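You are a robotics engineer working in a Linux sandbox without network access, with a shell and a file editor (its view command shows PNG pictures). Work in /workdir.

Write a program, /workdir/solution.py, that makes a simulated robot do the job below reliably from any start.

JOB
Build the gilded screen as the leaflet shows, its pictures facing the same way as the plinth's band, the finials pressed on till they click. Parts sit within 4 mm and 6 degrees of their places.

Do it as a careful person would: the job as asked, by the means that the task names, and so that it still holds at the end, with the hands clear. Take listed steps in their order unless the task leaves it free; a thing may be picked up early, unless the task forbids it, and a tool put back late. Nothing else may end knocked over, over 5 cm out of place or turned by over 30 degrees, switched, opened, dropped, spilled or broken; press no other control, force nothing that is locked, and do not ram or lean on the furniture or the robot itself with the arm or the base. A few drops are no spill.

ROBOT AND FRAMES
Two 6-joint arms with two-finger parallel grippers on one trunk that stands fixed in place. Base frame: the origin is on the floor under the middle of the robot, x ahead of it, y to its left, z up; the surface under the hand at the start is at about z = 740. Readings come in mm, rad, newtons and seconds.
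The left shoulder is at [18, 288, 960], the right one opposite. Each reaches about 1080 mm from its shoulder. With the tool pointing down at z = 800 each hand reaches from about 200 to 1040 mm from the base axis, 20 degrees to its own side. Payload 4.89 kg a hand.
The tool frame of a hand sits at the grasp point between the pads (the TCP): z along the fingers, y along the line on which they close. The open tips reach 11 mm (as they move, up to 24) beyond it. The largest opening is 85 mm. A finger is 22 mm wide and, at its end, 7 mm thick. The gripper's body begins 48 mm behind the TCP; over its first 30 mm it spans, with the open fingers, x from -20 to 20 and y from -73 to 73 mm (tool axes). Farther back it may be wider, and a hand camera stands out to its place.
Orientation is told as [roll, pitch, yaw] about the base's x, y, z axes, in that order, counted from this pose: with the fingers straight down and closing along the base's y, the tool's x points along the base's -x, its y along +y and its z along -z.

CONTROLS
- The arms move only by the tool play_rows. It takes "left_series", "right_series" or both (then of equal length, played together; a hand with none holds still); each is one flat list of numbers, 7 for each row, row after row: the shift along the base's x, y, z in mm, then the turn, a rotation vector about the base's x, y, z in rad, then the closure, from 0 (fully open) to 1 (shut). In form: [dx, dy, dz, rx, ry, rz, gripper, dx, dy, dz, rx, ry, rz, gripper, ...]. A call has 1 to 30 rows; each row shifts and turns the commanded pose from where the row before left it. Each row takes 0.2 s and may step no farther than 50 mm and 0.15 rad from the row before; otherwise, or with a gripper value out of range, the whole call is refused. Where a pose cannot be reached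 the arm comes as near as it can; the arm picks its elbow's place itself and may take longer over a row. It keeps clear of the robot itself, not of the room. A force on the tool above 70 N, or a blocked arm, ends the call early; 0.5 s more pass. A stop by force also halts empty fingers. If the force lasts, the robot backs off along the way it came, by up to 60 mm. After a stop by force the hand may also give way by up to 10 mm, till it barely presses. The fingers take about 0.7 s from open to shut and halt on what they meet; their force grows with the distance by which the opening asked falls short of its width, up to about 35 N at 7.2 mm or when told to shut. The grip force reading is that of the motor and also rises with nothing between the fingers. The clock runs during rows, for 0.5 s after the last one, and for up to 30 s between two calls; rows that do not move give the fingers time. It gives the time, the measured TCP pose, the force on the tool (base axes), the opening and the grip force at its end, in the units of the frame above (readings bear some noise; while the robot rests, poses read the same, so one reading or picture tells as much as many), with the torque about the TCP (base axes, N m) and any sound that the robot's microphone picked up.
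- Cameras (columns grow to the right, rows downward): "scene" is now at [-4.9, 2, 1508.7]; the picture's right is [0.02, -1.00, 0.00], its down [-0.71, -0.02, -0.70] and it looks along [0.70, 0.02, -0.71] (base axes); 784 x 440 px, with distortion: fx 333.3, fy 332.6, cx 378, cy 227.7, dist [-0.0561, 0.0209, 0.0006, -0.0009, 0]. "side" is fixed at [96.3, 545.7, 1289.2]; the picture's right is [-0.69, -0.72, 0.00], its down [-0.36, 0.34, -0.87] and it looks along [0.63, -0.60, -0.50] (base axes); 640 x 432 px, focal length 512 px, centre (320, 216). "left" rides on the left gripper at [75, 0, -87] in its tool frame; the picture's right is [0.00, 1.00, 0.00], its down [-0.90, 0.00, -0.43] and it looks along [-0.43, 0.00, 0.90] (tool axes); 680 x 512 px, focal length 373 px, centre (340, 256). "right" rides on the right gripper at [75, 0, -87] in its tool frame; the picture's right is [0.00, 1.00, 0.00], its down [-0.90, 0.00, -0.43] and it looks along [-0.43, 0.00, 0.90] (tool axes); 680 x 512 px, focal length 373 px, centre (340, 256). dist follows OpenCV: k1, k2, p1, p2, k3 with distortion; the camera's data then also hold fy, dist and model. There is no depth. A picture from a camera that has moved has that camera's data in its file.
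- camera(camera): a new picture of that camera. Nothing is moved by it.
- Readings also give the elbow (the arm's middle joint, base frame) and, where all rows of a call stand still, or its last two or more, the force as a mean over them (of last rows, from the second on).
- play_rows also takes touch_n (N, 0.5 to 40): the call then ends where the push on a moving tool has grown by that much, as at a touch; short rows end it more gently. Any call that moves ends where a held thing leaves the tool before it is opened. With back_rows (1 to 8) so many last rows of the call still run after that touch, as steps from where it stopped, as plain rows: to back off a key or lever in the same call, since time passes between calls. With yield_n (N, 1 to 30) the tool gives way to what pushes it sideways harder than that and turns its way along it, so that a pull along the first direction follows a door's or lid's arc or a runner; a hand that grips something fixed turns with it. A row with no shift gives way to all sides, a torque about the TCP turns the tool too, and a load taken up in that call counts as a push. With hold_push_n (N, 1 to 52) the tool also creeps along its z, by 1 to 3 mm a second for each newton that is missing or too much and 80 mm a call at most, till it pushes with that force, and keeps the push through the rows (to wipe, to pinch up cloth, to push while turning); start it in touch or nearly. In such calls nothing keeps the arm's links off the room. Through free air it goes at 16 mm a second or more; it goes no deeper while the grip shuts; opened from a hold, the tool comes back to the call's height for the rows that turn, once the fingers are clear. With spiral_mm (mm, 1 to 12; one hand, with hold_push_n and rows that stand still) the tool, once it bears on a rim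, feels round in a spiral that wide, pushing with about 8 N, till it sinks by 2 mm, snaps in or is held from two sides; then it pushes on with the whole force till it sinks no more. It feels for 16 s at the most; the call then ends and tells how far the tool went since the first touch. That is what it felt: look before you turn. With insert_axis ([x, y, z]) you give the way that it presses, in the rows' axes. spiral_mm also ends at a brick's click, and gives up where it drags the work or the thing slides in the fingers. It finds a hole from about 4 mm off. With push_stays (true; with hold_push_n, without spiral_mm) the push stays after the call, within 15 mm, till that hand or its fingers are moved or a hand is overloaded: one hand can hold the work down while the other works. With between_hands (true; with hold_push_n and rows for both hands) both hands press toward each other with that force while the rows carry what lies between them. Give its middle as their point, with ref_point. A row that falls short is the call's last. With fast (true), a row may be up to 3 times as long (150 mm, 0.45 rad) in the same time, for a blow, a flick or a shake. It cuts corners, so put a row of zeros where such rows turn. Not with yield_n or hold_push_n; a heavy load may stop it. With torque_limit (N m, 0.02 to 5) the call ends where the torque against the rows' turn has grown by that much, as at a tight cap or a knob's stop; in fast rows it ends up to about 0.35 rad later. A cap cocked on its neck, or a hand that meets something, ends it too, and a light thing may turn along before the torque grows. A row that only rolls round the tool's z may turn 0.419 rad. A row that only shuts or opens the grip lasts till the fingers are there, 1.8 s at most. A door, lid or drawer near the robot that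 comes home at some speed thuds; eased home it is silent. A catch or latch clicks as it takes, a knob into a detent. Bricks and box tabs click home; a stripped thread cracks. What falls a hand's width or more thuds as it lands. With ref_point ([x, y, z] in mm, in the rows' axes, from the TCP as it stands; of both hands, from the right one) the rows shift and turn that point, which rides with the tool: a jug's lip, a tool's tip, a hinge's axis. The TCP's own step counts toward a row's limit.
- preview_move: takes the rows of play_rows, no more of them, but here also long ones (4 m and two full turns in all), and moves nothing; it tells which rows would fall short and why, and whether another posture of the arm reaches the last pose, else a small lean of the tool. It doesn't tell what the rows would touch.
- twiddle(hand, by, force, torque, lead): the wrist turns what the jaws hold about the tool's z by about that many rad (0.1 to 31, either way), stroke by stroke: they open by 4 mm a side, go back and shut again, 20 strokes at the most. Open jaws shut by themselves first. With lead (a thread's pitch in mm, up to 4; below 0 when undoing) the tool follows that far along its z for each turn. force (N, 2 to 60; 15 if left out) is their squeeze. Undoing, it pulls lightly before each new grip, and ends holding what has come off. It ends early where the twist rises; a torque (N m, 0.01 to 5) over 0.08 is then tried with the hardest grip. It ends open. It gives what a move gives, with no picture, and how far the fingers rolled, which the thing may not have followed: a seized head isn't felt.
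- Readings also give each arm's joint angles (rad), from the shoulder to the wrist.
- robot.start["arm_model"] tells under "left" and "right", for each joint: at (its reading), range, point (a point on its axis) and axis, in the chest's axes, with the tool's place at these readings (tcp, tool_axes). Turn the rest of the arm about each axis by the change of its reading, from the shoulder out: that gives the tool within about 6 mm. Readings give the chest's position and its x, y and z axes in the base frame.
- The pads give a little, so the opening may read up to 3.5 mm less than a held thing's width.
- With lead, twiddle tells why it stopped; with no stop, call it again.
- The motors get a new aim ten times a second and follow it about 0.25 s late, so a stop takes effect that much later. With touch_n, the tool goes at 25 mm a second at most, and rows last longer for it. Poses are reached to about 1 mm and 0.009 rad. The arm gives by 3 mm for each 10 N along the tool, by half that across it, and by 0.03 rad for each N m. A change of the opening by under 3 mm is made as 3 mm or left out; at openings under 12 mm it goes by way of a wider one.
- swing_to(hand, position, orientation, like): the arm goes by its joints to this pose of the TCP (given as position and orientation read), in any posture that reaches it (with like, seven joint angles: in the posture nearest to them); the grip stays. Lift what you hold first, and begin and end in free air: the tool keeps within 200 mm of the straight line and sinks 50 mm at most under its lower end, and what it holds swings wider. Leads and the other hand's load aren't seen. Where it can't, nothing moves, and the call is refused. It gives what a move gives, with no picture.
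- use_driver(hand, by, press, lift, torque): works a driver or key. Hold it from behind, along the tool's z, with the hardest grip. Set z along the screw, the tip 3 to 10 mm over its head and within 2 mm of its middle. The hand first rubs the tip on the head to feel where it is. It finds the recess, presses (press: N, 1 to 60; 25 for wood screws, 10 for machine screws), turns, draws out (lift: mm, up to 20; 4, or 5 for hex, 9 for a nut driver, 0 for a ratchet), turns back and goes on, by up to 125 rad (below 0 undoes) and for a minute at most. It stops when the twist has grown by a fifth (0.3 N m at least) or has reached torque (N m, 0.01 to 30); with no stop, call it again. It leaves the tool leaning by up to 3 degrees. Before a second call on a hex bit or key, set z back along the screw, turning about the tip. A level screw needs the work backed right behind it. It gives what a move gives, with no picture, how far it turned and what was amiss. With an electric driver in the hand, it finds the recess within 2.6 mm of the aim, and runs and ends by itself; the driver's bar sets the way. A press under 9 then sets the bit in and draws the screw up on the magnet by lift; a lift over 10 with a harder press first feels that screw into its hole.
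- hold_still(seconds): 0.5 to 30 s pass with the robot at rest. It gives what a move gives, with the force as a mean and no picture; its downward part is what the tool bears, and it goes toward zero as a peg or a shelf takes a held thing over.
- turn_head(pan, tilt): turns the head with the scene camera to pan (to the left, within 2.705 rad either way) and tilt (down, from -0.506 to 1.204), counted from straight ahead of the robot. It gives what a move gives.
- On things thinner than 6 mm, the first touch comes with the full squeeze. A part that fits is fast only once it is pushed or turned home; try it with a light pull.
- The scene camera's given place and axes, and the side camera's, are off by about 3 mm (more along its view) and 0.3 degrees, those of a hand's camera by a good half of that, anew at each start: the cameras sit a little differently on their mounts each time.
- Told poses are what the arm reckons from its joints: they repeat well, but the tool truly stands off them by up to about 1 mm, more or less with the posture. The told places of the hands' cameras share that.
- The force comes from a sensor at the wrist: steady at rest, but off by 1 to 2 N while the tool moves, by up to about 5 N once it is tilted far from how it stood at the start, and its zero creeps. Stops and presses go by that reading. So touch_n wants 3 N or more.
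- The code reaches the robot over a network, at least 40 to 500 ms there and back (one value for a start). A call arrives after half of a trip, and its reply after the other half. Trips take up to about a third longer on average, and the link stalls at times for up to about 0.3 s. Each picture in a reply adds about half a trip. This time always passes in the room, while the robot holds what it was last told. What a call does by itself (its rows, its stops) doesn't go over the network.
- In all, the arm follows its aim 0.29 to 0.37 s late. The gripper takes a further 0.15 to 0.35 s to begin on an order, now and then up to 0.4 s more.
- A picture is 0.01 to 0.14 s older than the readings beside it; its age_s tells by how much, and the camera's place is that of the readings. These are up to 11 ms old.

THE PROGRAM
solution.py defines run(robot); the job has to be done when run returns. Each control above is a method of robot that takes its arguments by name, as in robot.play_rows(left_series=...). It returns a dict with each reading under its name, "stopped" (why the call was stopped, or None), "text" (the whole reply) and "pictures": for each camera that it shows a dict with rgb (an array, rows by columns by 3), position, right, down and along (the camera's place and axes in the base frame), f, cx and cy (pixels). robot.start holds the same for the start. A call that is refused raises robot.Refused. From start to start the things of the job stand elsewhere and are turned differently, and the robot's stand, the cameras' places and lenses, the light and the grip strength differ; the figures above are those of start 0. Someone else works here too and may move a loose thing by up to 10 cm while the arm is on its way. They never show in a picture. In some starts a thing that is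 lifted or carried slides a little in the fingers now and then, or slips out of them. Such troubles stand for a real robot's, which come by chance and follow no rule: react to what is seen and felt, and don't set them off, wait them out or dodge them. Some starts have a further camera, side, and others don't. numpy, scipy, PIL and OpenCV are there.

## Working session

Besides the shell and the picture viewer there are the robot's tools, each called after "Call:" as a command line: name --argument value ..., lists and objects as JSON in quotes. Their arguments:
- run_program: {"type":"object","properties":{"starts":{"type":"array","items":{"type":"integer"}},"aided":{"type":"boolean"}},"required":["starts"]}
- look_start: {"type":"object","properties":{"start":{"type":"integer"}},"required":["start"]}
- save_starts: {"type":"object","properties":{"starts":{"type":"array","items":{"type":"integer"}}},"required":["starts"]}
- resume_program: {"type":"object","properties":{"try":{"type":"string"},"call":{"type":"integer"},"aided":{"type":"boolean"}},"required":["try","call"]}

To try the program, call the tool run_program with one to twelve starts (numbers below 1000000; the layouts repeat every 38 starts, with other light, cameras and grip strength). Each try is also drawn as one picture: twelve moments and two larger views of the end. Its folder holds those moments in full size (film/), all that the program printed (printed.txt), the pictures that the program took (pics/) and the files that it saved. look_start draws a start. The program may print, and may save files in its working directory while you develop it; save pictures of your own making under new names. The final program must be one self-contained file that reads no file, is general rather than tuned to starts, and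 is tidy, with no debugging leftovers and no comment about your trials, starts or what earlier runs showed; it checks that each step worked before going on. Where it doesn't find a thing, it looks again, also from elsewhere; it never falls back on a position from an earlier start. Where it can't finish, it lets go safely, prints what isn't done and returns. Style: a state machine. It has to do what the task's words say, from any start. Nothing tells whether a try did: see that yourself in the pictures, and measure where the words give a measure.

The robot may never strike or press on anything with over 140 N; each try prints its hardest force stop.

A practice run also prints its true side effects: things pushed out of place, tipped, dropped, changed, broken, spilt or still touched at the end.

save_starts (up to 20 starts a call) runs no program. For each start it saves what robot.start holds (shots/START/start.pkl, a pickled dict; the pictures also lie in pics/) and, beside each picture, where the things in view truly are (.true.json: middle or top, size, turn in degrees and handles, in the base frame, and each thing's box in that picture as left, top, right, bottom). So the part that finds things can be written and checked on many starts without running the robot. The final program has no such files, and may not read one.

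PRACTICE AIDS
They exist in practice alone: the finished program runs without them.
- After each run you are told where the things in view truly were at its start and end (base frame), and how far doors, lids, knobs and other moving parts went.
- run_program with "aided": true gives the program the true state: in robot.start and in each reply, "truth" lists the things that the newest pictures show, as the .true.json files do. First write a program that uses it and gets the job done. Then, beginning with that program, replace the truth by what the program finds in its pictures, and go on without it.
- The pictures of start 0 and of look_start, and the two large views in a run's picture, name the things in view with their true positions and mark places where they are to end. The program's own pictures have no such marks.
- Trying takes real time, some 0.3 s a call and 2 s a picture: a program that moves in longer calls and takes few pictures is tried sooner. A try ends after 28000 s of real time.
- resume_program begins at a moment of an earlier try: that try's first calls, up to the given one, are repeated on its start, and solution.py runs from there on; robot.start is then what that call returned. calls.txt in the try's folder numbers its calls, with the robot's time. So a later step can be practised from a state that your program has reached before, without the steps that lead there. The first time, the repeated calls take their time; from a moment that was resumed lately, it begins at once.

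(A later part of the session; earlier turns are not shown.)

```bash
cd /workdir && wc -l src/*.py && cat src/a_head.py src/b_geom.py src/c_shape.py src/d_arm.py
```

```text
    15 src/a_head.py
   143 src/b_geom.py
    94 src/c_shape.py
   109 src/d_arm.py
   231 src/d_parts.py
   232 src/e_view.py
   266 src/f_hand.py
   341 src/g_scene.py
   256 src/h_plan.py
   411 src/j_job.py
   105 src/z_dev.py
  2203 total
"""Builds the gilded screen: posts, green panels, rails, pictures, beam, finials, crest.

Every part is found by fitting its outline to pictures of the hand cameras, is measured again
in the fingers before it is set in, and is looked at once more when it has been let go.
Lengths are in mm and angles in rad; a pose is a 4 x 4 matrix in the robot's base frame.
"""
import copy
import enum
import functools
import itertools

import cv2
import numpy as np
from scipy.spatial.transform import Rotation


# ------------------------------------------------------------------ poses and boxes

X, Y, Z = np.eye(3)
QUARTER = np.pi / 2


def pose(position=(0, 0, 0), turn=(0, 0, 0)):
    """A pose from a position and a rotation vector or matrix."""
    turn = np.asarray(turn, float)
    result = np.eye(4)
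    result[:3, :3] = turn if turn.ndim == 2 else cv2.Rodrigues(turn)[0]
    result[:3, 3] = position
    return result


def spin(axis, angle):
    return pose(turn=np.asarray(axis, float) * angle)


def inverse(frame):
    return np.linalg.inv(frame)


def apply(frame, points):
    return np.asarray(points, float) @ frame[:3, :3].T + frame[:3, 3]


def shifted(frame, shift):
    """The pose moved along the base's axes."""
    return pose(shift) @ frame


def turn_between(start, end):
    """The rotation vector, in the base's axes, that leads from one pose to another."""
    return Rotation.from_matrix(end[:3, :3] @ start[:3, :3].T).as_rotvec()


def unit(vector):
    return vector / (np.linalg.norm(vector, axis=-1, keepdims=True) + 1e-12)


def norm(vector):
    return float(np.linalg.norm(vector))


def box(x, y, z, frame=None):
    """A box, as its pose and half sizes, from its ranges along the axes of a frame."""
    ranges = np.array([x, y, z], float)
    middle = pose(ranges.mean(1))
    return (middle if frame is None else frame @ middle), np.abs(ranges[:, 1] - ranges[:, 0]) / 2


def placed(frame, boxes):
    return [(frame @ middle, half) for middle, half in boxes]


def corners(boxes):
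    signs = np.array(list(itertools.product((-1, 1), repeat=3)))
    return np.vstack([apply(middle, signs * half) for middle, half in boxes])


def in_boxes(points, boxes):
    """The points in the frame of each box (3 x boxes x points), and the half sizes."""
    frames, half = map(np.array, zip(*boxes))
    local = frames[:, :3, :3].swapaxes(1, 2) @ (points.T - frames[:, :3, 3:])
    return np.ascontiguousarray(local.swapaxes(0, 1)), half.T[..., None]


def distance_to(points, boxes):
    """How far each point is from the nearest box; below 0 inside."""
    if not boxes:
        return np.full(len(points), np.inf)
    local, half = in_boxes(points, boxes)
    beyond = np.abs(local) - half
    return (np.linalg.norm(np.maximum(beyond, 0), axis=0) + np.minimum(beyond.max(0), 0)).min(0)


def hidden(eye, points, boxes, shrink=0.15):
    """Which of the points the boxes hide from the eye."""
    if not boxes or not len(points):
        return np.zeros(len(points), bool)
    if len(points) > 2000:
        return np.concatenate([hidden(eye, half, boxes, shrink) for half in np.array_split(points, 2)])
    local, half = in_boxes(np.vstack([eye, points]), boxes)
    pace = 1 / (local[..., 1:] - local[..., :1] + 1e-9)
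    middle, depth = -local[..., :1] * pace, (half - shrink) * np.abs(pace)
    enter, leave = (middle - depth).max(0), (middle + depth).min(0)
    return (np.maximum(enter, 0) < np.minimum(leave, 1)).any(0)


def in_sight(eye, point, radius, boxes):
    """Those boxes that may hide something within radius of a point."""
    if not boxes:
        return []
    local, half = in_boxes(np.linspace(eye, point, int(norm(point - eye) / 20) + 2), boxes)
    near = (np.abs(local) - half).max(0).min(1) < radius + 10
    return [solid for solid, keep in zip(boxes, near) if keep]


def gaps(movers, obstacles):
    """How far each moving box is at least from the nearest obstacle; below 0 where they overlap."""
    (first, half), (second, other) = (map(np.array, zip(*boxes)) for boxes in (movers, obstacles))
    turn = first[:, None, :3, :3].swapaxes(2, 3) @ second[:, :3, :3]
    apart = (second[:, :3, 3] - first[:, None, :3, 3]) @ first[:, :3, :3]
    half, other = np.broadcast_arrays(half[:, None], other)
    result = np.full(apart.shape[:2], -np.inf)
    for beyond in (np.abs(apart) - half - np.einsum('abij,abj->abi', np.abs(turn), other),
                   np.abs(np.einsum('abi,abij->abj', apart, turn)) - other
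                   - np.einsum('abi,abij->abj', half, np.abs(turn))):
        result = np.maximum(result, np.linalg.norm(np.maximum(beyond, 0), axis=2)
                            + np.minimum(beyond.max(2), 0))
    near = result < 25
    axes = unit(np.cross(np.eye(3)[:, None], turn[near].swapaxes(1, 2)[:, None]).reshape(-1, 9, 3))
    beyond = (np.abs(axes @ apart[near][..., None]) - np.abs(axes) @ half[near][..., None]
              - np.abs(axes @ turn[near]) @ other[near][..., None])[..., 0]
    beyond[np.linalg.norm(axes, axis=2) < 0.5] = -np.inf
    result[near] = np.maximum(result[near], beyond.max(1, initial=-np.inf))
    return result.min(1)


def facing(position, along, across):
    """The pose whose z points along one direction, with its y as near as can be to another."""
    side = unit(np.cross(across, along))
    return pose(position, np.stack([side, np.cross(along, side), along], 1))


def heading(angle):
    return np.array([np.cos(angle), np.sin(angle), 0.0])


def angle_between(first, second):
    return float(np.arccos(np.clip(first @ second, -1, 1)))


def lattice(*ranges):
    """All shifts made of steps along some directions; each range is (direction, extent, step)."""
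    shifts = np.zeros((1, 3))
    for direction, extent, step in ranges:
        steps = np.arange(-round(extent / step), round(extent / step) + 1) * step
        shifts = (shifts[:, None] + steps[None, :, None] * direction).reshape(-1, 3)
    return shifts


# ------------------------------------------------------------------ shapes

def line(start, end, step=2.5):
    """Points along a straight edge, each with its direction."""
    start, end = np.array(start, float), np.array(end, float)
    count = max(2, round(norm(end - start) / step))
    share = (np.arange(count) + 0.5)[:, None] / count
    return np.hstack([start + share * (end - start), np.tile(unit(end - start), (count, 1))])


def circle(radius, frame, count=20):
    angle = (np.arange(count) + 0.5) * 2 * np.pi / count
    outward = np.stack([np.cos(angle), np.sin(angle), 0 * angle], 1)
    return np.hstack([apply(frame, radius * outward), np.cross(Z, outward) @ frame[:3, :3].T])


def box_edges(solid, step=2.5):
    middle, half = solid
    edges = []
    for axis in range(3):
        for signs in itertools.product((-1, 1), repeat=2):
            start, end = (apply(middle, np.insert(signs, axis, side) * half) for side in (-1, 1))
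            edges.append(line(start, end, min(max(step, half[axis] / 12), 6)))
    return np.vstack(edges)


class Lathe:
    """A body of revolution about the z axis of a frame; its profile lists (z, radius)."""

    def __init__(self, profile, frame=np.eye(4), count=24):
        self.frame = frame
        profile = np.array(profile, float)
        run = unit(np.diff(profile, axis=0))
        normals = np.stack([-run[:, 1], run[:, 0]], 1)
        self.flanks = np.array([
            [*(a + (b - a) * (i + 0.5) / parts), *normal]
            for a, b, normal in zip(profile, profile[1:], normals) if abs(normal[1]) > 0.1
            for parts in [max(1, round(norm(b - a) / 1.5))] for i in range(parts)])
        self.rings = np.vstack([circle(r, pose((0, 0, z)), count) for z, r in profile[1:-1]])
        self.before, self.after = np.repeat(normals[:-1], count, 0), np.repeat(normals[1:], count, 0)

    def outline(self, eye):
        """The silhouette and the creases that an eye sees."""
        eye = apply(inverse(self.frame), eye)
        z, radius, axial, radial = self.flanks.T
        cosine = (radius - axial / radial * (eye[2] - z)) / (np.hypot(*eye[:2]) + 1e-9)
        edges = []
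        for side in (-1, 1):
            angle = np.arctan2(eye[1], eye[0]) + side * np.arccos(np.clip(cosine, -1, 1))
            cos, sin = np.cos(angle), np.sin(angle)
            edges.append(np.stack([radius * cos, radius * sin, z, -axial * cos, -axial * sin, radial],
                                  1)[np.abs(cosine) < 0.98])
        sight = eye - self.rings[:, :3]
        sight = np.stack([sight[:, 2], (sight * np.cross(self.rings[:, 3:], Z)).sum(1)], 1)
        first, second = (sight * self.before).sum(1) > 0, (sight * self.after).sum(1) > 0
        sharp = (self.before * self.after).sum(1) < 0.3
        edges = np.vstack(edges + [self.rings[(first != second) | (sharp & first)]])
        return np.hstack([apply(self.frame, edges[:, :3]), edges[:, 3:] @ self.frame[:3, :3].T])


class Shape:
    """A part made of boxes and turned bodies, with marks: further lines on its faces."""

    def __init__(self, boxes=(), lathes=(), marks=(), cores=(), hull=()):
        self.lathes = lathes
        self.cores = list(boxes) + list(cores)
        self.hull = list(hull) or list(boxes)
        self.edges = np.vstack([self.true_edges(solid, list(boxes)) for solid in boxes]
                               + list(marks) + [np.zeros((0, 6))])
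        self.points = np.vstack([self.edges[:, :3]] + [apply(lathe.frame, lathe.rings[:, :3]) for lathe in lathes])
        self.reach = max((norm(middle[:3, 3]) + norm(half) for middle, half in self.hull), default=0)

    @staticmethod
    def true_edges(solid, boxes):
        """The edges of one box that remain edges when all boxes are joined."""
        edges = box_edges(solid)
        first = np.roll(np.abs(edges[:, 3:]), 1, 1) * 0.05
        second = np.roll(first, 1, 1)
        filled = sum((distance_to(edges[:, :3] + a * first + b * second, boxes) < 0).astype(int)
                     for a in (-1, 1) for b in (-1, 1))
        return edges[filled % 2 == 1]

    def within(self, boxes):
        """The same shape, partly hidden by boxes that go with it."""
        shape = copy.copy(self)
        shape.cores = self.cores + boxes
        return shape

    def outline(self, eye, every=1):
        """Points and directions of the edges that an eye in the part's frame sees."""
        edges = np.vstack([self.edges] + [lathe.outline(eye) for lathe in self.lathes])[::every]
        return edges[~hidden(eye, edges[:, :3], self.cores)]



# ------------------------------------------------------------------ the robot's build

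WIDEST = 85.0
CAMERA = np.array([75.0, 0.0, -87.0])


def finger_tip(opening):
    """How far the finger tips reach beyond the TCP."""
    return np.sqrt(57.15 ** 2 - (opening / 2 - 6) ** 2) - 33


def finger_boxes(opening):
    """The fingers and their linkage, in the tool's frame."""
    pad, tip, outer = opening / 2, finger_tip(opening), 63 + opening / 8
    boxes = [box((-20, 20), (-outer, outer), (-90, -48))]
    for side in (-1, 1):
        boxes += [box((-11, 11), side * np.array([pad, pad + 7.5]), (tip - 38, tip)),
                  box((-8, 8), side * np.array([pad + 7, pad + 14]), (tip - 38, tip - 6)),
                  box((-17, 17), side * np.array([pad, pad + 32]), (tip - 55, tip - 36)),
                  box((-20, 20), side * np.array([pad, (pad + 36 + outer) / 2]), (-60, tip - 54))]
    return boxes


HAND_BOXES = [box((-38, 38), (-38, 38), (-200, -97)), box((-56, 30), (-17, 17), (-128, -84)),
              box((30, 104), (-19, 19), (-135, -81))]


def gripper_boxes(tool, opening):
    return placed(tool, finger_boxes(opening) + HAND_BOXES)


def pad_marks(opening):
    """The lines on the finger pads by which a hand's camera is calibrated."""
    pad, tip = opening / 2 + 0.4, finger_tip(opening)
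    marks = []
    for side in (-1, 1):
        marks += [line((x, side * (pad + y), tip - 35.5), (x, side * (pad + y), tip - 5), 1.5)
                  for x, y in ((-10.9, 0), (11, 1.3), (11, 6.6))]
        marks += [line((-6, side * pad, tip), (6, side * pad, tip), 1.5),
                  line((-9, side * pad, tip - 37.5), (9, side * pad, tip - 37.5), 2),
                  line((11, side * (pad + 1.8), tip - 37.5), (11, side * (pad + 6.1), tip - 37.5), 0.7)]
    return Shape(marks=marks)


def link(start, end, across, radius):
    """A box round one link of an arm."""
    frame = facing((start + end) / 2, unit(end - start), across)
    return frame, np.array([radius, radius, norm(end - start) / 2 + radius])


class Arm:
    """Where the links of one arm stand for a pose of its tool, with the elbow up."""

    UPPER, FORE, WRIST, HAND, OFFSET = 425.0, 392.0, 100.0, 242.0, 134.0

    def __init__(self, base):
        self.base = base
        self.offset = -np.sign(base[1]) * self.OFFSET

    def wrist(self, position, along):
        """The wrist's centre, the axis of the elbow, and the tool's x when it is not twisted."""
        centre = position - self.HAND * along
        x, y, _ = centre - self.base
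        across = heading(np.arctan2(y, x) - np.arcsin(self.offset / max(np.hypot(x, y), 150)) + QUARTER)
        return centre, across, unit(np.cross(across, along))

    def twist(self, tool):
        _, _, zero = self.wrist(tool[:3, 3], tool[:3, 2])
        return np.arctan2(-zero @ tool[:3, 1], zero @ tool[:3, 0])

    def spare(self, tool):
        """About how many mm the pose lies inside what the arm reaches in this posture."""
        centre, across, zero = self.wrist(tool[:3, 3], tool[:3, 2])
        reach = norm(centre + self.WRIST * zero - self.base - self.offset * across)
        return min(self.UPPER + self.FORE - 6 - reach, reach - 260, centre[0] - 240,
                   300 * (2.98 - abs(self.twist(tool))), 600 * (0.92 - abs(across @ tool[:3, 2])),
                   300 * (0.3 - tool[2, 2]))

    def boxes(self, tool):
        centre, across, zero = self.wrist(tool[:3, 3], tool[:3, 2])
        knuckle = centre + self.WRIST * zero
        end = knuckle - self.offset * across
        reach, ahead = norm(end - self.base), unit(end - self.base)
        foot = min((self.UPPER ** 2 - self.FORE ** 2 + reach ** 2) / (2 * reach), self.UPPER)
        elbow = self.base + foot * ahead + np.sqrt(self.UPPER ** 2 - foot ** 2) * np.cross(ahead, across)
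        inward = self.offset * across
        return [link(centre, centre + 30 * tool[:3, 2], zero, 44), link(centre, knuckle, across, 44),
                link(knuckle, end, zero, 44), link(elbow, end, across, 48),
                link(self.base + inward, elbow + inward, across, 62)]

    def path(self, start, goal, step, turn=0.13):
        """Poses on a straight line, turning the way that keeps the wrist within its range."""
        swing = unit(np.cross(start[:3, 2], goal[:3, 2])) * angle_between(start[:3, 2], goal[:3, 2])
        first, last = self.twist(start), self.twist(goal)
        count = 1 + int(norm(goal[:3, 3] - start[:3, 3]) / step)
        while True:
            poses = [start]
            for share in np.arange(1, count + 1) / count:
                position = start[:3, 3] + share * (goal[:3, 3] - start[:3, 3])
                along = pose(turn=share * swing)[:3, :3] @ start[:3, 2]
                zero = self.wrist(position, along)[2]
                poses.append(facing(position, along, np.cross(along, zero))
                             @ spin(Z, first + share * (last - first)))
            most = max(norm(turn_between(a, b)) for a, b in zip(poses, poses[1:]))
            if most <= turn or count > 150:
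                return poses[1:]
            count = int(count * most / turn) + 1
```

```bash
cd /workdir && cat src/d_parts.py src/e_view.py
```

```text
# ------------------------------------------------------------------ the kit

# The jig's frame lies in the middle of the plinth's top; the band faces its -x.
PITCH = 82.0
POST_YS = PITCH * np.array([-1.5, -0.5, 0.5, 1.5])
BAY_YS = PITCH * np.array([-1.0, 0.0, 1.0])
BOARD_TOP, TABLE_TOP = -30.0, -42.0


def frame_marks(corner, first, second, step=2.0):
    """The four sides of a rectangle."""
    corners = np.array(corner, float) + np.array([0 * first, first, first + second, second, 0 * first])
    return np.vstack([line(a, b, step) for a, b in zip(corners, corners[1:])])


def spots(middle, *ranges):
    return np.array(middle, float) + lattice(*ranges)


PLINTH = Shape([box((-50, 50), (-150, 150), (BOARD_TOP, 0))],
               marks=[frame_marks((-8.6, y - 6.1, 0), 17.2 * X, 12.2 * Y, 1.2) for y in POST_YS]
               + [frame_marks((-50, -140, -20), 280 * Y, 16 * Z, 8)],
               cores=[box((x - 12, x + 12), (y - 19, y + 19), (BOARD_TOP, BOARD_TOP + 6))
                      for x in (-48, 48) for y in (-141, 141)])
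BOARD = box((-168, 130), (-395, 400), (TABLE_TOP, BOARD_TOP))
CLUTTER = [box((-130, 130), (y, 1200), (TABLE_TOP, TABLE_TOP + height)) for y, height in ((465, 55), (495, 115))]
UNSEEN = box((350, 1500), (-1200, 1200), (0, 960))
TABLE = box((-600, 900), (-1200, 1200), (TABLE_TOP - 100, TABLE_TOP))
LEAFLET = Shape(marks=[frame_marks((0, -210, 0), 420 * Y, 297 * Z, 8)],
                hull=[box((-12, 110), (-228, 228), (-30, 315))])


class Grasp:
    """A pose of the tool in a part's frame, with the part's width there and a cost."""

    def __init__(self, tool, width, cost):
        self.tool, self.width, self.cost = tool, width, cost


def pinch(closing, width, anchors, bites, cost=0.0, count=24):
    """Grasps that close along one axis of a part, coming from all round that axis.

    Each anchor is (point, cost); each bite is (how far the tips reach past the point, how far
    the point lies beside the pads' middle, cost).
    """
    first = -Z if abs(closing[2]) < 0.5 else X
    grasps = []
    for angle, side, (point, far), (depth, aside, poor) in itertools.product(
            np.arange(count) * 2 * np.pi / count, (1, -1), anchors, bites):
        tool = facing(point, apply(spin(closing, angle), first), side * closing)
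        grasps.append(Grasp(tool @ pose((aside, 0, depth - finger_tip(width))), width, cost + far + poor))
    return grasps


class Rest:
    """A way in which a part stands or lies, with a point of it that then shows a telling paint."""

    def __init__(self, turn, height, paint, key, holder=(), fallen=False):
        self.frame = shifted(turn, -apply(turn, key))
        self.key_height = height - self.frame[2, 3]
        self.paint, self.holder, self.fallen = paint, list(holder), fallen


class Kind:
    """One sort of part, in the frame that it has in the finished screen.

    paints:  (paint, points, normal) of its faces
    rests:   the ways in which it can stand or lie, the usual one first
    twins:   the turns that leave it looking the same
    stroke:  how far above its seat it first meets what takes it
    sinks:   how far it may slide down its grooves by itself where the hand can't follow
    peek:    how far in front of its slot it is first held, since it hides the slot from its hand
    """

    def __init__(self, name, count, shape, paints, rests, grasps, twins, stroke, sinks=0, peek=0):
        self.name, self.count, self.shape, self.paints = name, count, shape, paints
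        self.rests, self.grasps, self.twins = rests, grasps, twins
        self.stroke, self.sinks, self.peek = stroke, sinks, peek
        self.centre = shape.hull[0][0][:3, 3]
        self.radius = norm(shape.hull[0][1])

    def levers(self, frame, axes):
        """How far the part reaches out from each of three axes through its centre."""
        arms = (corners(self.shape.hull) - self.centre) @ frame[:3, :3].T
        return np.array([np.linalg.norm(np.cross(arms, axis), axis=1).max() for axis in axes[:3, :3].T])

    def sigma(self, frame, level, upright):
        """Bounds on shifts and turns for a part whose ends are unsure by so many mm."""
        turns = np.array([upright, upright, level]) / self.levers(frame, UPRIGHT)
        return np.array([level, level, upright, *np.minimum(turns, 0.15)])

    def slack(self, scale):
        """Bounds on how the part may have slid between the pads, along and about the tool's axes."""
        rocking = 0.06 if self is FINIAL else 0.01
        return np.array([3 * scale, 0.5, 3 * scale, rocking, 0.06 * scale, rocking])

    def moved(self, first, second):
        """How far the ends of the part have moved between two poses; a finial may have rolled."""
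        points = [(0, 0, 0), (0, 0, 35)] if self is FINIAL else corners(self.shape.hull)
        return np.linalg.norm(apply(first, points) - apply(second, points), axis=1).max()


UPRIGHT, HALF_TURN = np.eye(4), spin(Z, np.pi)
ON_BACK, ON_FACE, ON_SIDE = spin(Y, QUARTER), spin(Y, -QUARTER), spin(X, QUARTER)
LOW_BITES = [(0, 0), (4, 0.5), (-4, 0.5)]


def bites(*depths):
    """Bites of these depths, the first being the best, in the pads' middle or beside it."""
    return [(depth, aside, 0.4 * rank + cost) for rank, depth in enumerate(depths)
            for aside, cost in LOW_BITES]


def post():
    flanges = [box(side * np.array(x), (-11, 11), z) for side in (-1, 1)
               for x, z in (((4.7, 11), (0, 124)), ((7, 11), (124, 130)))]
    shape = Shape(flanges + [box((-4.7, 4.7), (-6, 6), (0, 130)), box((-8, 8), (-5.5, 5.5), (-20, 0))],
                  [Lathe([(130, 0), (130, 4), (156, 4), (160, 2.2), (160, 0)], count=10)],
                  [line((x, y, 6), (x, y, 125), 4) for x in (-11, 11) for y in (-6.25, 6.25)],
                  hull=[box((-11, 11), (-11, 11), (0, 130)), box((-4, 4), (-4, 4), (130, 160)),
                        box((-8, 8), (-5.5, 5.5), (-20, 0))])
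    paints = [('gilt', spots((0, 0, 146), (Z, 8, 4)), None)]
    paints += [('gilt', spots((11 * side, 0, 70), (Z, 45, 15)), side * X) for side in (-1, 1)]
    anchors = [((0, 0, z), cost) for z, cost in ((116, 0), (100, 1), (65, 2), (30, 3))]
    return Kind('post', 4, shape, paints,
                [Rest(UPRIGHT, 26, 'gilt', (-11, 0, 45), [box((-17, 17), (-28, 28), (-26, 0))]),
                 *(Rest(turn, 11, 'gilt', (0, 0, 146), fallen=True) for turn in (ON_BACK, ON_SIDE))],
                pinch(X, 22, anchors, bites(20, 9)) + pinch(Y, 22, anchors, bites(20, 9), 1.0),
                [UPRIGHT, HALF_TURN], stroke=20)


def panel(name, count, paint, height, stroke, sinks, stripes=()):
    shape = Shape([box((-4, 4), (-34, 34), (0, height))],
                  marks=[line((-4, y, 2), (-4, y, height - 2), 3) for y in (-32, 32)]
                  + [line((-4, -30, z), (-4, 30, z), 4) for z in stripes])
    face = np.vstack([spots((-4, y, height / 2 + 4), (Z, height / 2 - 12, 4)) for y in (-27, 27)])
    top = [((0, y, height), abs(y) / 5) for y in (0, -6, 6)]
    grasps = (pinch(X, 8, top, [(20, 0, 0), (13, 0, 0.3), (10, 0, 0.8)], count=72)
              + pinch(X, 8, [((0, -22, height / 2), 0), ((0, 22, height / 2), 0), ((0, 0, 8), 0)],
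                      [(10, 0, 0)], 2.0)
              + pinch(Y, 68, [((0, 0, z), 0) for z in (12, height / 2, height - 12)],
                      [(12, 0, 0), (2.8, 0, 1.0)], 2.0))
    key = (-4, 24, height - 13)
    return Kind(name, count, shape, [(paint, face, -X), ('pale', face * (-1, 1, 1), X)],
                [Rest(UPRIGHT, 4, paint, key, [box((-12, 12), (-42.5, 42.5), (-4, 12))]),
                 Rest(ON_BACK, 4, paint, key, fallen=True),
                 Rest(ON_FACE, 4, 'pale', (4, 0, height / 2), fallen=True)],
                grasps, [UPRIGHT], stroke, sinks)


def rail():
    shape = Shape([box((-9, 9), (-28, 28), (0, 16)), box((-4, 4), (-34, 34), (0, 16))],
                  marks=[circle(2, pose((x, y, 8), QUARTER * Y), 4) for x in (-9, 9)
                         for y in np.arange(-3, 4) * 7.5])
    along = [((0, y, 8), abs(y) / 8) for y in (0, -17, 17)]
    return Kind('rail', 3, shape, [('shiny', spots((x, 0, 8), (Y, 20, 10)), None) for x in (-6.5, 6.5)],
                [Rest(turn, height, 'shiny', (0, 0, 8))
                 for turn, height in ((UPRIGHT, 0), (ON_BACK, 9), (spin(X, 0.33), 8.5))],
                pinch(X, 18, along, bites(5.5, 2.5)) + pinch(Z, 16, along, bites(6.5, 3), 0.5)
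                + pinch(Y, 68, along[:1], bites(5.5, 2.5), 1.5),
                [UPRIGHT, HALF_TURN], stroke=90, sinks=22)


def beam():
    marks = [circle(4.55, pose((0, y, 18)), 14) for y in POST_YS]
    marks.append(frame_marks((-4.3, -12.25, 18), 8.6 * X, 24.5 * Y, 1.5))
    along = [((0, y, 9), abs(y) / 15) for y in (0, -15, 15, -40, 40, -70, 70)]
    return Kind('beam', 1, Shape([box((-14, 14), (-145, 145), (0, 18))], marks=marks),
                [('dark', spots((0, 0, 9) + 9 * side * Z, (X, 9, 9), (Y, 120, 30)), side * Z) for side in (-1, 1)],
                [Rest(UPRIGHT, 0, 'dark', (0, 22, 18)), Rest(ON_BACK, 14, 'gilt', (-14, 0, 9), fallen=True)],
                pinch(X, 28, along, bites(6.5, 3.5)) + pinch(Z, 18, along, bites(11, 4), 0.5),
                [UPRIGHT, HALF_TURN], stroke=30, peek=45)


def finial():
    profile = [(0, 0), (0, 9), (12, 9), (15, 10.1), (18.5, 10.4), (21.5, 10.1), (26, 7.7), (30, 4.7), (35, 0)]
    shape = Shape(lathes=[Lathe(profile)],
                  hull=[box((-9.5, 9.5), (-9.5, 9.5), (0, 27)), box((-4, 4), (-4, 4), (27, 35))])
    round_bites = [(8.7, 0, 0), (14, 0, 0.1), (6, 0, 0.8)] + [
        (depth, side * aside, cost) for depth, aside, cost in ((7, 2.5, 0.3), (6.2, 5, 0.7)) for side in (-1, 1)]
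    grasps = [grasp for angle in np.arange(12) * np.pi / 12
              for grasp in pinch(heading(angle), 20.8, [((0, 0, 18), 0)], round_bites)]
    grasps += pinch(Z, 35, [((0, 0, 17.5), 0)], bites(8, 6) + [(6, 7, 1), (6, -7, 1)], 2.0)
    return Kind('finial', 4, shape, [('gilt', spots((0, 0, 15), (Z, 9, 3)), None)],
                [Rest(spin(Y, 1.484), 9, 'gilt', (0, 0, 15)), Rest(UPRIGHT, 0, 'gilt', (0, 0, 15))],
                grasps, [spin(Z, angle) for angle in np.arange(24) * np.pi / 12], stroke=12)


def crest():
    sun, tenon = pose((0, 0, 28.5), QUARTER * Y), box((-4, 4), (-12, 12), (-12, 0))
    turns = [sun @ spin(Z, angle) for angle in np.arange(12) * np.pi / 6]
    rays = [line(apply(turn, (12.5, 2.3 * side, face)), apply(turn, (20, 0.2 * side, face)))
            for turn in turns for side in (-1, 1) for face in (-4, 4)]
    shape = Shape([box((-4.5, 4.5), (-20, 20), (0, 7.5)), tenon], [Lathe([(-4, 0), (-4, 25), (4, 25), (4, 0)], sun, 60)],
                  rays, [box((-24, 24), (-6.4, 6.4), (-4, 4), turn) for turn in turns[:6]],
                  hull=[box((-4, 4), (-25, 25), (0, 53.5)), tenon])
    rim = circle(23, sun, 8)[:, :3]
    disc = [((0, 0, 28.5), 0)]
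    return Kind('crest', 1, shape, [('gilt', rim, None)],
                [Rest(UPRIGHT, 17, 'gilt', (0, 0, 51), [box((-12, 12), (-21, 21), (-17, 0))]),
                 Rest(ON_BACK, 4, 'gilt', (0, 0, 51), fallen=True)],
                pinch(X, 8, disc, [(-3, 0, 0), (-12, 0, 1)]) + pinch(Y, 50, disc, [(2.8, 0, 0), (10, 0, 0)], 2.0),
                [UPRIGHT, HALF_TURN], stroke=12, peek=30)


POST, RAIL, BEAM, FINIAL, CREST = post(), rail(), beam(), finial(), crest()
GREEN = panel('green panel', 3, 'green', 40, stroke=130, sinks=40, stripes=(34, 36.5))
LILY, OLIVE, STAR = (panel(name, 1, paint, 73, stroke=74, sinks=0) for name, paint in (
    ('lily panel', 'red'), ('olive panel', 'gilt'), ('star panel', 'blue')))
KINDS = [POST, GREEN, LILY, STAR, OLIVE, CREST, BEAM, RAIL, FINIAL]


class Slot:
    """A place in the screen; its anchors are the slots of the parts that take this one."""

    def __init__(self, kind, y, z, anchors=()):
        self.kind, self.seat, self.anchors = kind, pose((0, y, z)), anchors
        self.joint = np.array([0, y, z + kind.stroke + corners(kind.shape.hull)[:, 2].min()])
        self.filled = self.done = False


def leaflet_steps():
    """The slots, step by step as the leaflet shows them."""
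    posts = [Slot(POST, y, 0) for y in POST_YS]
    top = Slot(BEAM, 0, 130, posts)
    greens, rails, pictures = ([Slot(kind, y, z, posts[i:i + 2]) for i, (y, kind) in enumerate(zip(BAY_YS, kinds))]
                               for z, kinds in ((0, [GREEN] * 3), (40, [RAIL] * 3), (56, [STAR, OLIVE, LILY])))
    finials = [Slot(FINIAL, y, 148, [anchor]) for y, anchor in zip(POST_YS, posts)]
    return [posts, greens, rails, pictures, [top], finials, [Slot(CREST, 0, 148, [top])]]

# ------------------------------------------------------------------ pictures

BINS = 12
SPREADS = (0, 1, 2, 3, 5)
CONTRAST = np.float32([1.2, 1.2, 1.0])
NEUTRAL = (0.08, 0.08, 4.8)

# Each paint by its gold, red and light, counted from those of the bare board.
PAINTS = {
    'gilt': lambda gold, red, light: (gold > 0.16) & (red > -0.12) & (red < 0.45),
    'pale': lambda gold, red, light: (gold > 0.05) & (red > -0.12) & (red < 0.11),
    'shiny': lambda gold, red, light: ((gold > 0.16) | (gold > 0.04) & (light > 0.2)) & (abs(red) < 0.3),
    'dark': lambda gold, red, light: (gold < -0.05) & (gold > -0.3) & (red > -0.06) & (light < 0.2),
    'green': lambda gold, red, light: (gold > 0.15) & (red < -0.15),
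    'red': lambda gold, red, light: (gold < -0.15) & (red > 0.45),
    'blue': lambda gold, red, light: (gold < -0.17) & (red < 0.02)}


def sample(image, pixels):
    """Reads an image between its pixels; the last axis of pixels holds column and row."""
    flat = pixels.reshape(-1, 2).astype(np.float32) - 0.5
    rows = len(flat) // 1024 + 1
    grid = np.resize(flat, (rows, 1024, 2))
    values = cv2.remap(image, grid, None, cv2.INTER_LINEAR, borderMode=cv2.BORDER_REPLICATE)
    return values.reshape(rows * 1024, -1)[:len(flat)].reshape(pixels.shape[:-1] + image.shape[2:])


class View:
    """One picture with its camera's pose and the boxes that stand in its way."""

    def __init__(self, picture, correction=np.eye(4), fingers=(), blockers=(), neutral=NEUTRAL):
        axes = np.stack([picture[name] for name in ('right', 'down', 'along')], 1)
        self.told = pose(picture['position'], Rotation.from_matrix(axes).as_matrix())
        self.camera, self.doubt = self.told @ correction, np.array([2, 2, 2, 0.004, 0.004, 0.005])
        self.focal = np.float32([picture['f'], picture.get('fy', picture['f'])])
        self.centre = np.float32([picture['cx'], picture['cy']])
        self.distortion = picture.get('dist')
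        self.blockers = list(blockers)
        rgb = picture['rgb'].astype(np.float32)
        self.size = np.array(rgb.shape[1::-1])
        light = np.log(cv2.GaussianBlur(rgb.mean(2), (0, 0), 0.7) + 25)
        red, green, blue = cv2.split(np.log(cv2.GaussianBlur(rgb, (0, 0), 1.0) + 10))
        self.tint = cv2.merge([green - blue - 0.9 * (red - green), red - green, light])
        self.neutral = neutral
        self.strengths = {}
        self.fingers = self.depths(fingers)

    def depths(self, boxes):
        """For every second pixel: how deep in the picture the nearest of the boxes lies."""
        grid = np.stack(np.meshgrid(*(np.arange(1, size + 1, 2) for size in self.size)), -1)
        rays = np.dstack([(grid - self.centre) / self.focal, np.ones(grid.shape[:2])]).astype(np.float32)
        depth = np.full(grid.shape[:2], np.inf, np.float32)
        for middle, half in boxes:
            camera = (inverse(middle) @ self.camera).astype(np.float32)
            ray = rays @ camera[:3, :3].T + 1e-9
            low, high = (-half - camera[:3, 3]) / ray, (half - camera[:3, 3]) / ray
            enter, leave = np.minimum(low, high).max(2), np.maximum(low, high).min(2)
            depth = np.where((0 < enter) & (enter < leave), np.minimum(depth, np.float32(enter + 0.3)), depth)
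        return depth

    @property
    def eye(self):
        return self.camera[:3, 3]

    def lens(self, right, down, along):
        """The column and row at which a point appears, from its place in the camera's frame."""
        scale = 1 / np.maximum(along, 1)
        if self.distortion is not None:
            square = np.minimum((right ** 2 + down ** 2) * scale ** 2, 4)
            scale = scale * (1 + self.distortion[0] * square + self.distortion[1] * square ** 2)
        return right * scale * self.focal[0] + self.centre[0], down * scale * self.focal[1] + self.centre[1]

    def pixels(self, points):
        return np.stack(self.lens(*points.T), 1)

    def project(self, points):
        return self.pixels(apply(inverse(self.camera), points))

    def inside(self, pixels, border=4):
        return ((pixels > border) & (pixels < self.size - border)).all(-1)

    def sees(self, points, blockers=()):
        local = apply(inverse(self.camera), points)
        pixels = self.pixels(local)
        seen = (local[:, 2] > 20) & self.inside(pixels)
        columns, rows = pixels[seen].astype(int).T
        seen[seen] = local[seen, 2] < self.fingers[rows // 2, columns // 2]
        seen[seen] = ~hidden(self.eye, points[seen], self.blockers + list(blockers))
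        return seen

    def shows(self, paint, points):
        """Which of the points appear in this paint."""
        return PAINTS[paint](*(sample(self.tint, self.project(points)) - self.neutral).T)

    def outline(self, shape, frame, blockers=(), every=1):
        """The visible edge points of a part, in its own frame, and their normals in the picture."""
        edges = shape.outline(apply(inverse(frame), self.eye), every)
        edges = edges[self.sees(apply(frame, edges[:, :3]), blockers)]
        points = apply(frame, edges[:, :3])
        run = self.project(points + edges[:, 3:] @ frame[:3, :3].T) - self.project(points)
        length = np.linalg.norm(run, axis=1)
        keep = length * np.linalg.norm(points - self.eye, axis=1) > 0.2 * self.focal[0]
        return edges[keep, :3], (run[:, ::-1] * (1, -1))[keep] / length[keep, None]

    def strength(self, spread):
        """For each direction and pixel: how clearly an edge lies within spread pixels (0 to 255).

        A map for a wide spread has half as many rows and columns.
        """
        if spread not in self.strengths:
            dx = cv2.Sobel(self.tint * CONTRAST, cv2.CV_32F, 1, 0, scale=1 / 8)
            dy = cv2.Sobel(self.tint * CONTRAST, cv2.CV_32F, 0, 1, scale=1 / 8)
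            xx, xy, yy = (cv2.GaussianBlur(v.sum(2), (0, 0), 0.6) for v in (dx * dx, dx * dy, dy * dy))
            maps = []
            for angle in np.arange(BINS) * np.pi / BINS:
                cos, sin = np.float32(np.cos(angle)), np.float32(np.sin(angle))
                across = np.maximum(cos * cos * xx + 2 * cos * sin * xy + sin * sin * yy, 0)
                edge = np.maximum(np.sqrt(across) - 1.5 * np.sqrt(np.abs(xx + yy - across)), 0) ** 2
                edge = edge / (edge + 0.035 ** 2)
                if spread:
                    edge = cv2.GaussianBlur(cv2.dilate(edge, np.ones((2 * spread + 1,) * 2)),
                                            (0, 0), 0.6 * spread)
                if spread > 1:
                    edge = cv2.resize(edge, None, fx=0.5, fy=0.5, interpolation=cv2.INTER_AREA)
                maps.append(np.pad(np.uint8(255 * edge[1:-1, 1:-1]), 1))
            self.strengths[spread] = np.stack(maps)
        return self.strengths[spread]

    def score(self, points, normals, shifts, spread):
        """For each shift of some edge points: how many of them lie within spread mm of an edge."""
        if not len(points):
            return np.zeros(len(shifts))
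        local = np.float32(apply(inverse(self.camera), points).T)
        pixels = spread * self.focal[0] / local[2].mean()
        strength = self.strength(min(SPREADS, key=lambda size: abs(size - pixels)))
        bins = np.round(np.arctan2(normals[:, 1], normals[:, 0]) * BINS / np.pi).astype(np.int32) % BINS
        seen = self.lens(*(local[:, None] + np.float32(shifts @ self.camera[:3, :3]).T[..., None]))
        _, height, width = strength.shape
        columns, rows = (np.clip(place * np.float32(width / self.size[0]), 0, size - 1).astype(np.int32)
                         for place, size in zip(seen, (width, height)))
        return strength.take((bins * height + rows) * width + columns).sum(1, np.int32) / 255

    def nearest_edges(self, pixels, normals, reach):
        """Along each normal: the offset to the likeliest edge, and how clear it is (0 to 1)."""
        offsets = np.arange(-reach - 1.5, reach + 1.6, 0.5)
        spots = pixels[:, None] + offsets[None, :, None] * normals[:, None]
        along = (normals[:, ::-1] * (1, -1))[:, None]
        profile = sum(sample(self.tint, spots + side * along) for side in (-1, 0, 1)) * CONTRAST / 3
        slope = np.linalg.norm(profile[:, 4:] - profile[:, :-4], axis=2) / 2
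        left, middle, right = slope[:, :-2], slope[:, 1:-1], slope[:, 2:]
        offsets = offsets[3:-3]
        clear = middle ** 2 / (middle ** 2 + 0.03 ** 2) * ((middle >= left) & (middle > right))
        best = (clear * np.exp(-0.5 * (offsets / reach) ** 2)).argmax(1)
        rows = np.arange(len(best))
        bend = np.minimum((left - 2 * middle + right)[rows, best], -1e-6)
        fine = np.clip(0.25 * (left - right)[rows, best] / bend, -0.25, 0.25)
        return offsets[best] + fine, clear[rows, best]


def nudge(change):
    """A small pose from a shift and a rotation vector."""
    return pose(change[:3], change[3:])


def adjust(terms, sigma, reaches):
    """Least squares on edges, near zero by sigma.

    Each term is (view, shape, blockers, relative), where relative(unknowns) is the pose of the
    shape in the frame of the view's camera. Returns the unknowns and each term's matched and
    expected number of edge points.
    """
    sigma = np.asarray(sigma, float)
    unknowns = np.zeros(len(sigma))
    for reach in reaches:
        rows, misses, weights, matches = [], [], [], []
        for view, shape, blockers, relative in terms:
            frame = relative(unknowns)
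            points, normals = view.outline(shape, view.camera @ frame, blockers)
            if not len(points):
                matches.append((0.0, 0))
                continue
            pixels = view.pixels(apply(frame, points))
            miss, clear = view.nearest_edges(pixels, normals, reach)
            moved = [view.pixels(apply(relative(unknowns + step), points))
                     for step in np.diag(sigma * 1e-3)]
            rows.append(((np.array(moved) - pixels) * normals).sum(2).T * 1e3)
            misses.append(miss)
            weights.append(clear)
            matches.append((float((clear * np.exp(-0.5 * (miss / 0.8) ** 2)).sum()), len(points)))
        if rows:
            rows, misses, weights = np.vstack(rows), np.concatenate(misses), np.concatenate(weights)
            step = np.zeros(len(sigma))
            for _ in range(4):
                robust = weights / (1 + ((misses - rows @ step) / (0.4 * reach)) ** 2) ** 2 * 2 / reach
                normal = (rows.T * robust) @ rows + np.eye(len(sigma))
                step = np.linalg.solve(normal, (rows.T * robust) @ misses - unknowns / sigma)
            unknowns = unknowns + step * sigma
    return unknowns, np.array(matches)


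def refine(shape, frame, views, sigma, blockers=(), axes=np.eye(4), centre=(0, 0, 0),
           reaches=(3, 3, 2, 2, 1.5, 1.5)):
    """Fits a part's pose to pictures; returns the pose and the share of its edges that match.

    sigma bounds the shifts along and turns about the given axes (the base's by default).
    """
    pivot = pose(apply(frame, centre), axes[:3, :3])
    rest = inverse(pivot) @ frame
    terms = [(view, shape, in_sight(view.eye, pivot[:3, 3], shape.reach, blockers),
              lambda change, seen=inverse(view.camera) @ pivot: seen @ nudge(change) @ rest)
             for view in views]
    change, matches = adjust(terms, sigma, reaches)
    return pivot @ nudge(change) @ rest, matches[:, 0].sum() / (matches[:, 1].sum() + 5)


def scan(shape, frames, shifts, views, spread, blockers=(), most=200, pull=0.0):
    """Tries each pose with each shift; returns (score, pose) of its best shift, best first.

    Each mm of shift costs pull, which settles what the pictures leave open.
    """
    found, traced = [], None
    in_way = [in_sight(view.eye, frames[0][:3, 3], shape.reach, blockers) for view in views]
    for frame in frames:
        if traced is None or np.abs(frame - traced)[:3, :3].max() > 0.17:
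            traced, outlines = frame, [view.outline(shape, frame, solids, 1 + len(shape.edges) // most)
                                       for view, solids in zip(views, in_way)]
        total = sum(view.score(apply(frame, points), normals, shifts, spread)
                    for view, (points, normals) in zip(views, outlines))
        total = total / (5 + sum(len(points) for points, _ in outlines)) - pull * np.linalg.norm(shifts, axis=1)
        found.append((total.max(), shifted(frame, shifts[total.argmax()])))
    return sorted(found, key=lambda entry: -entry[0])
```

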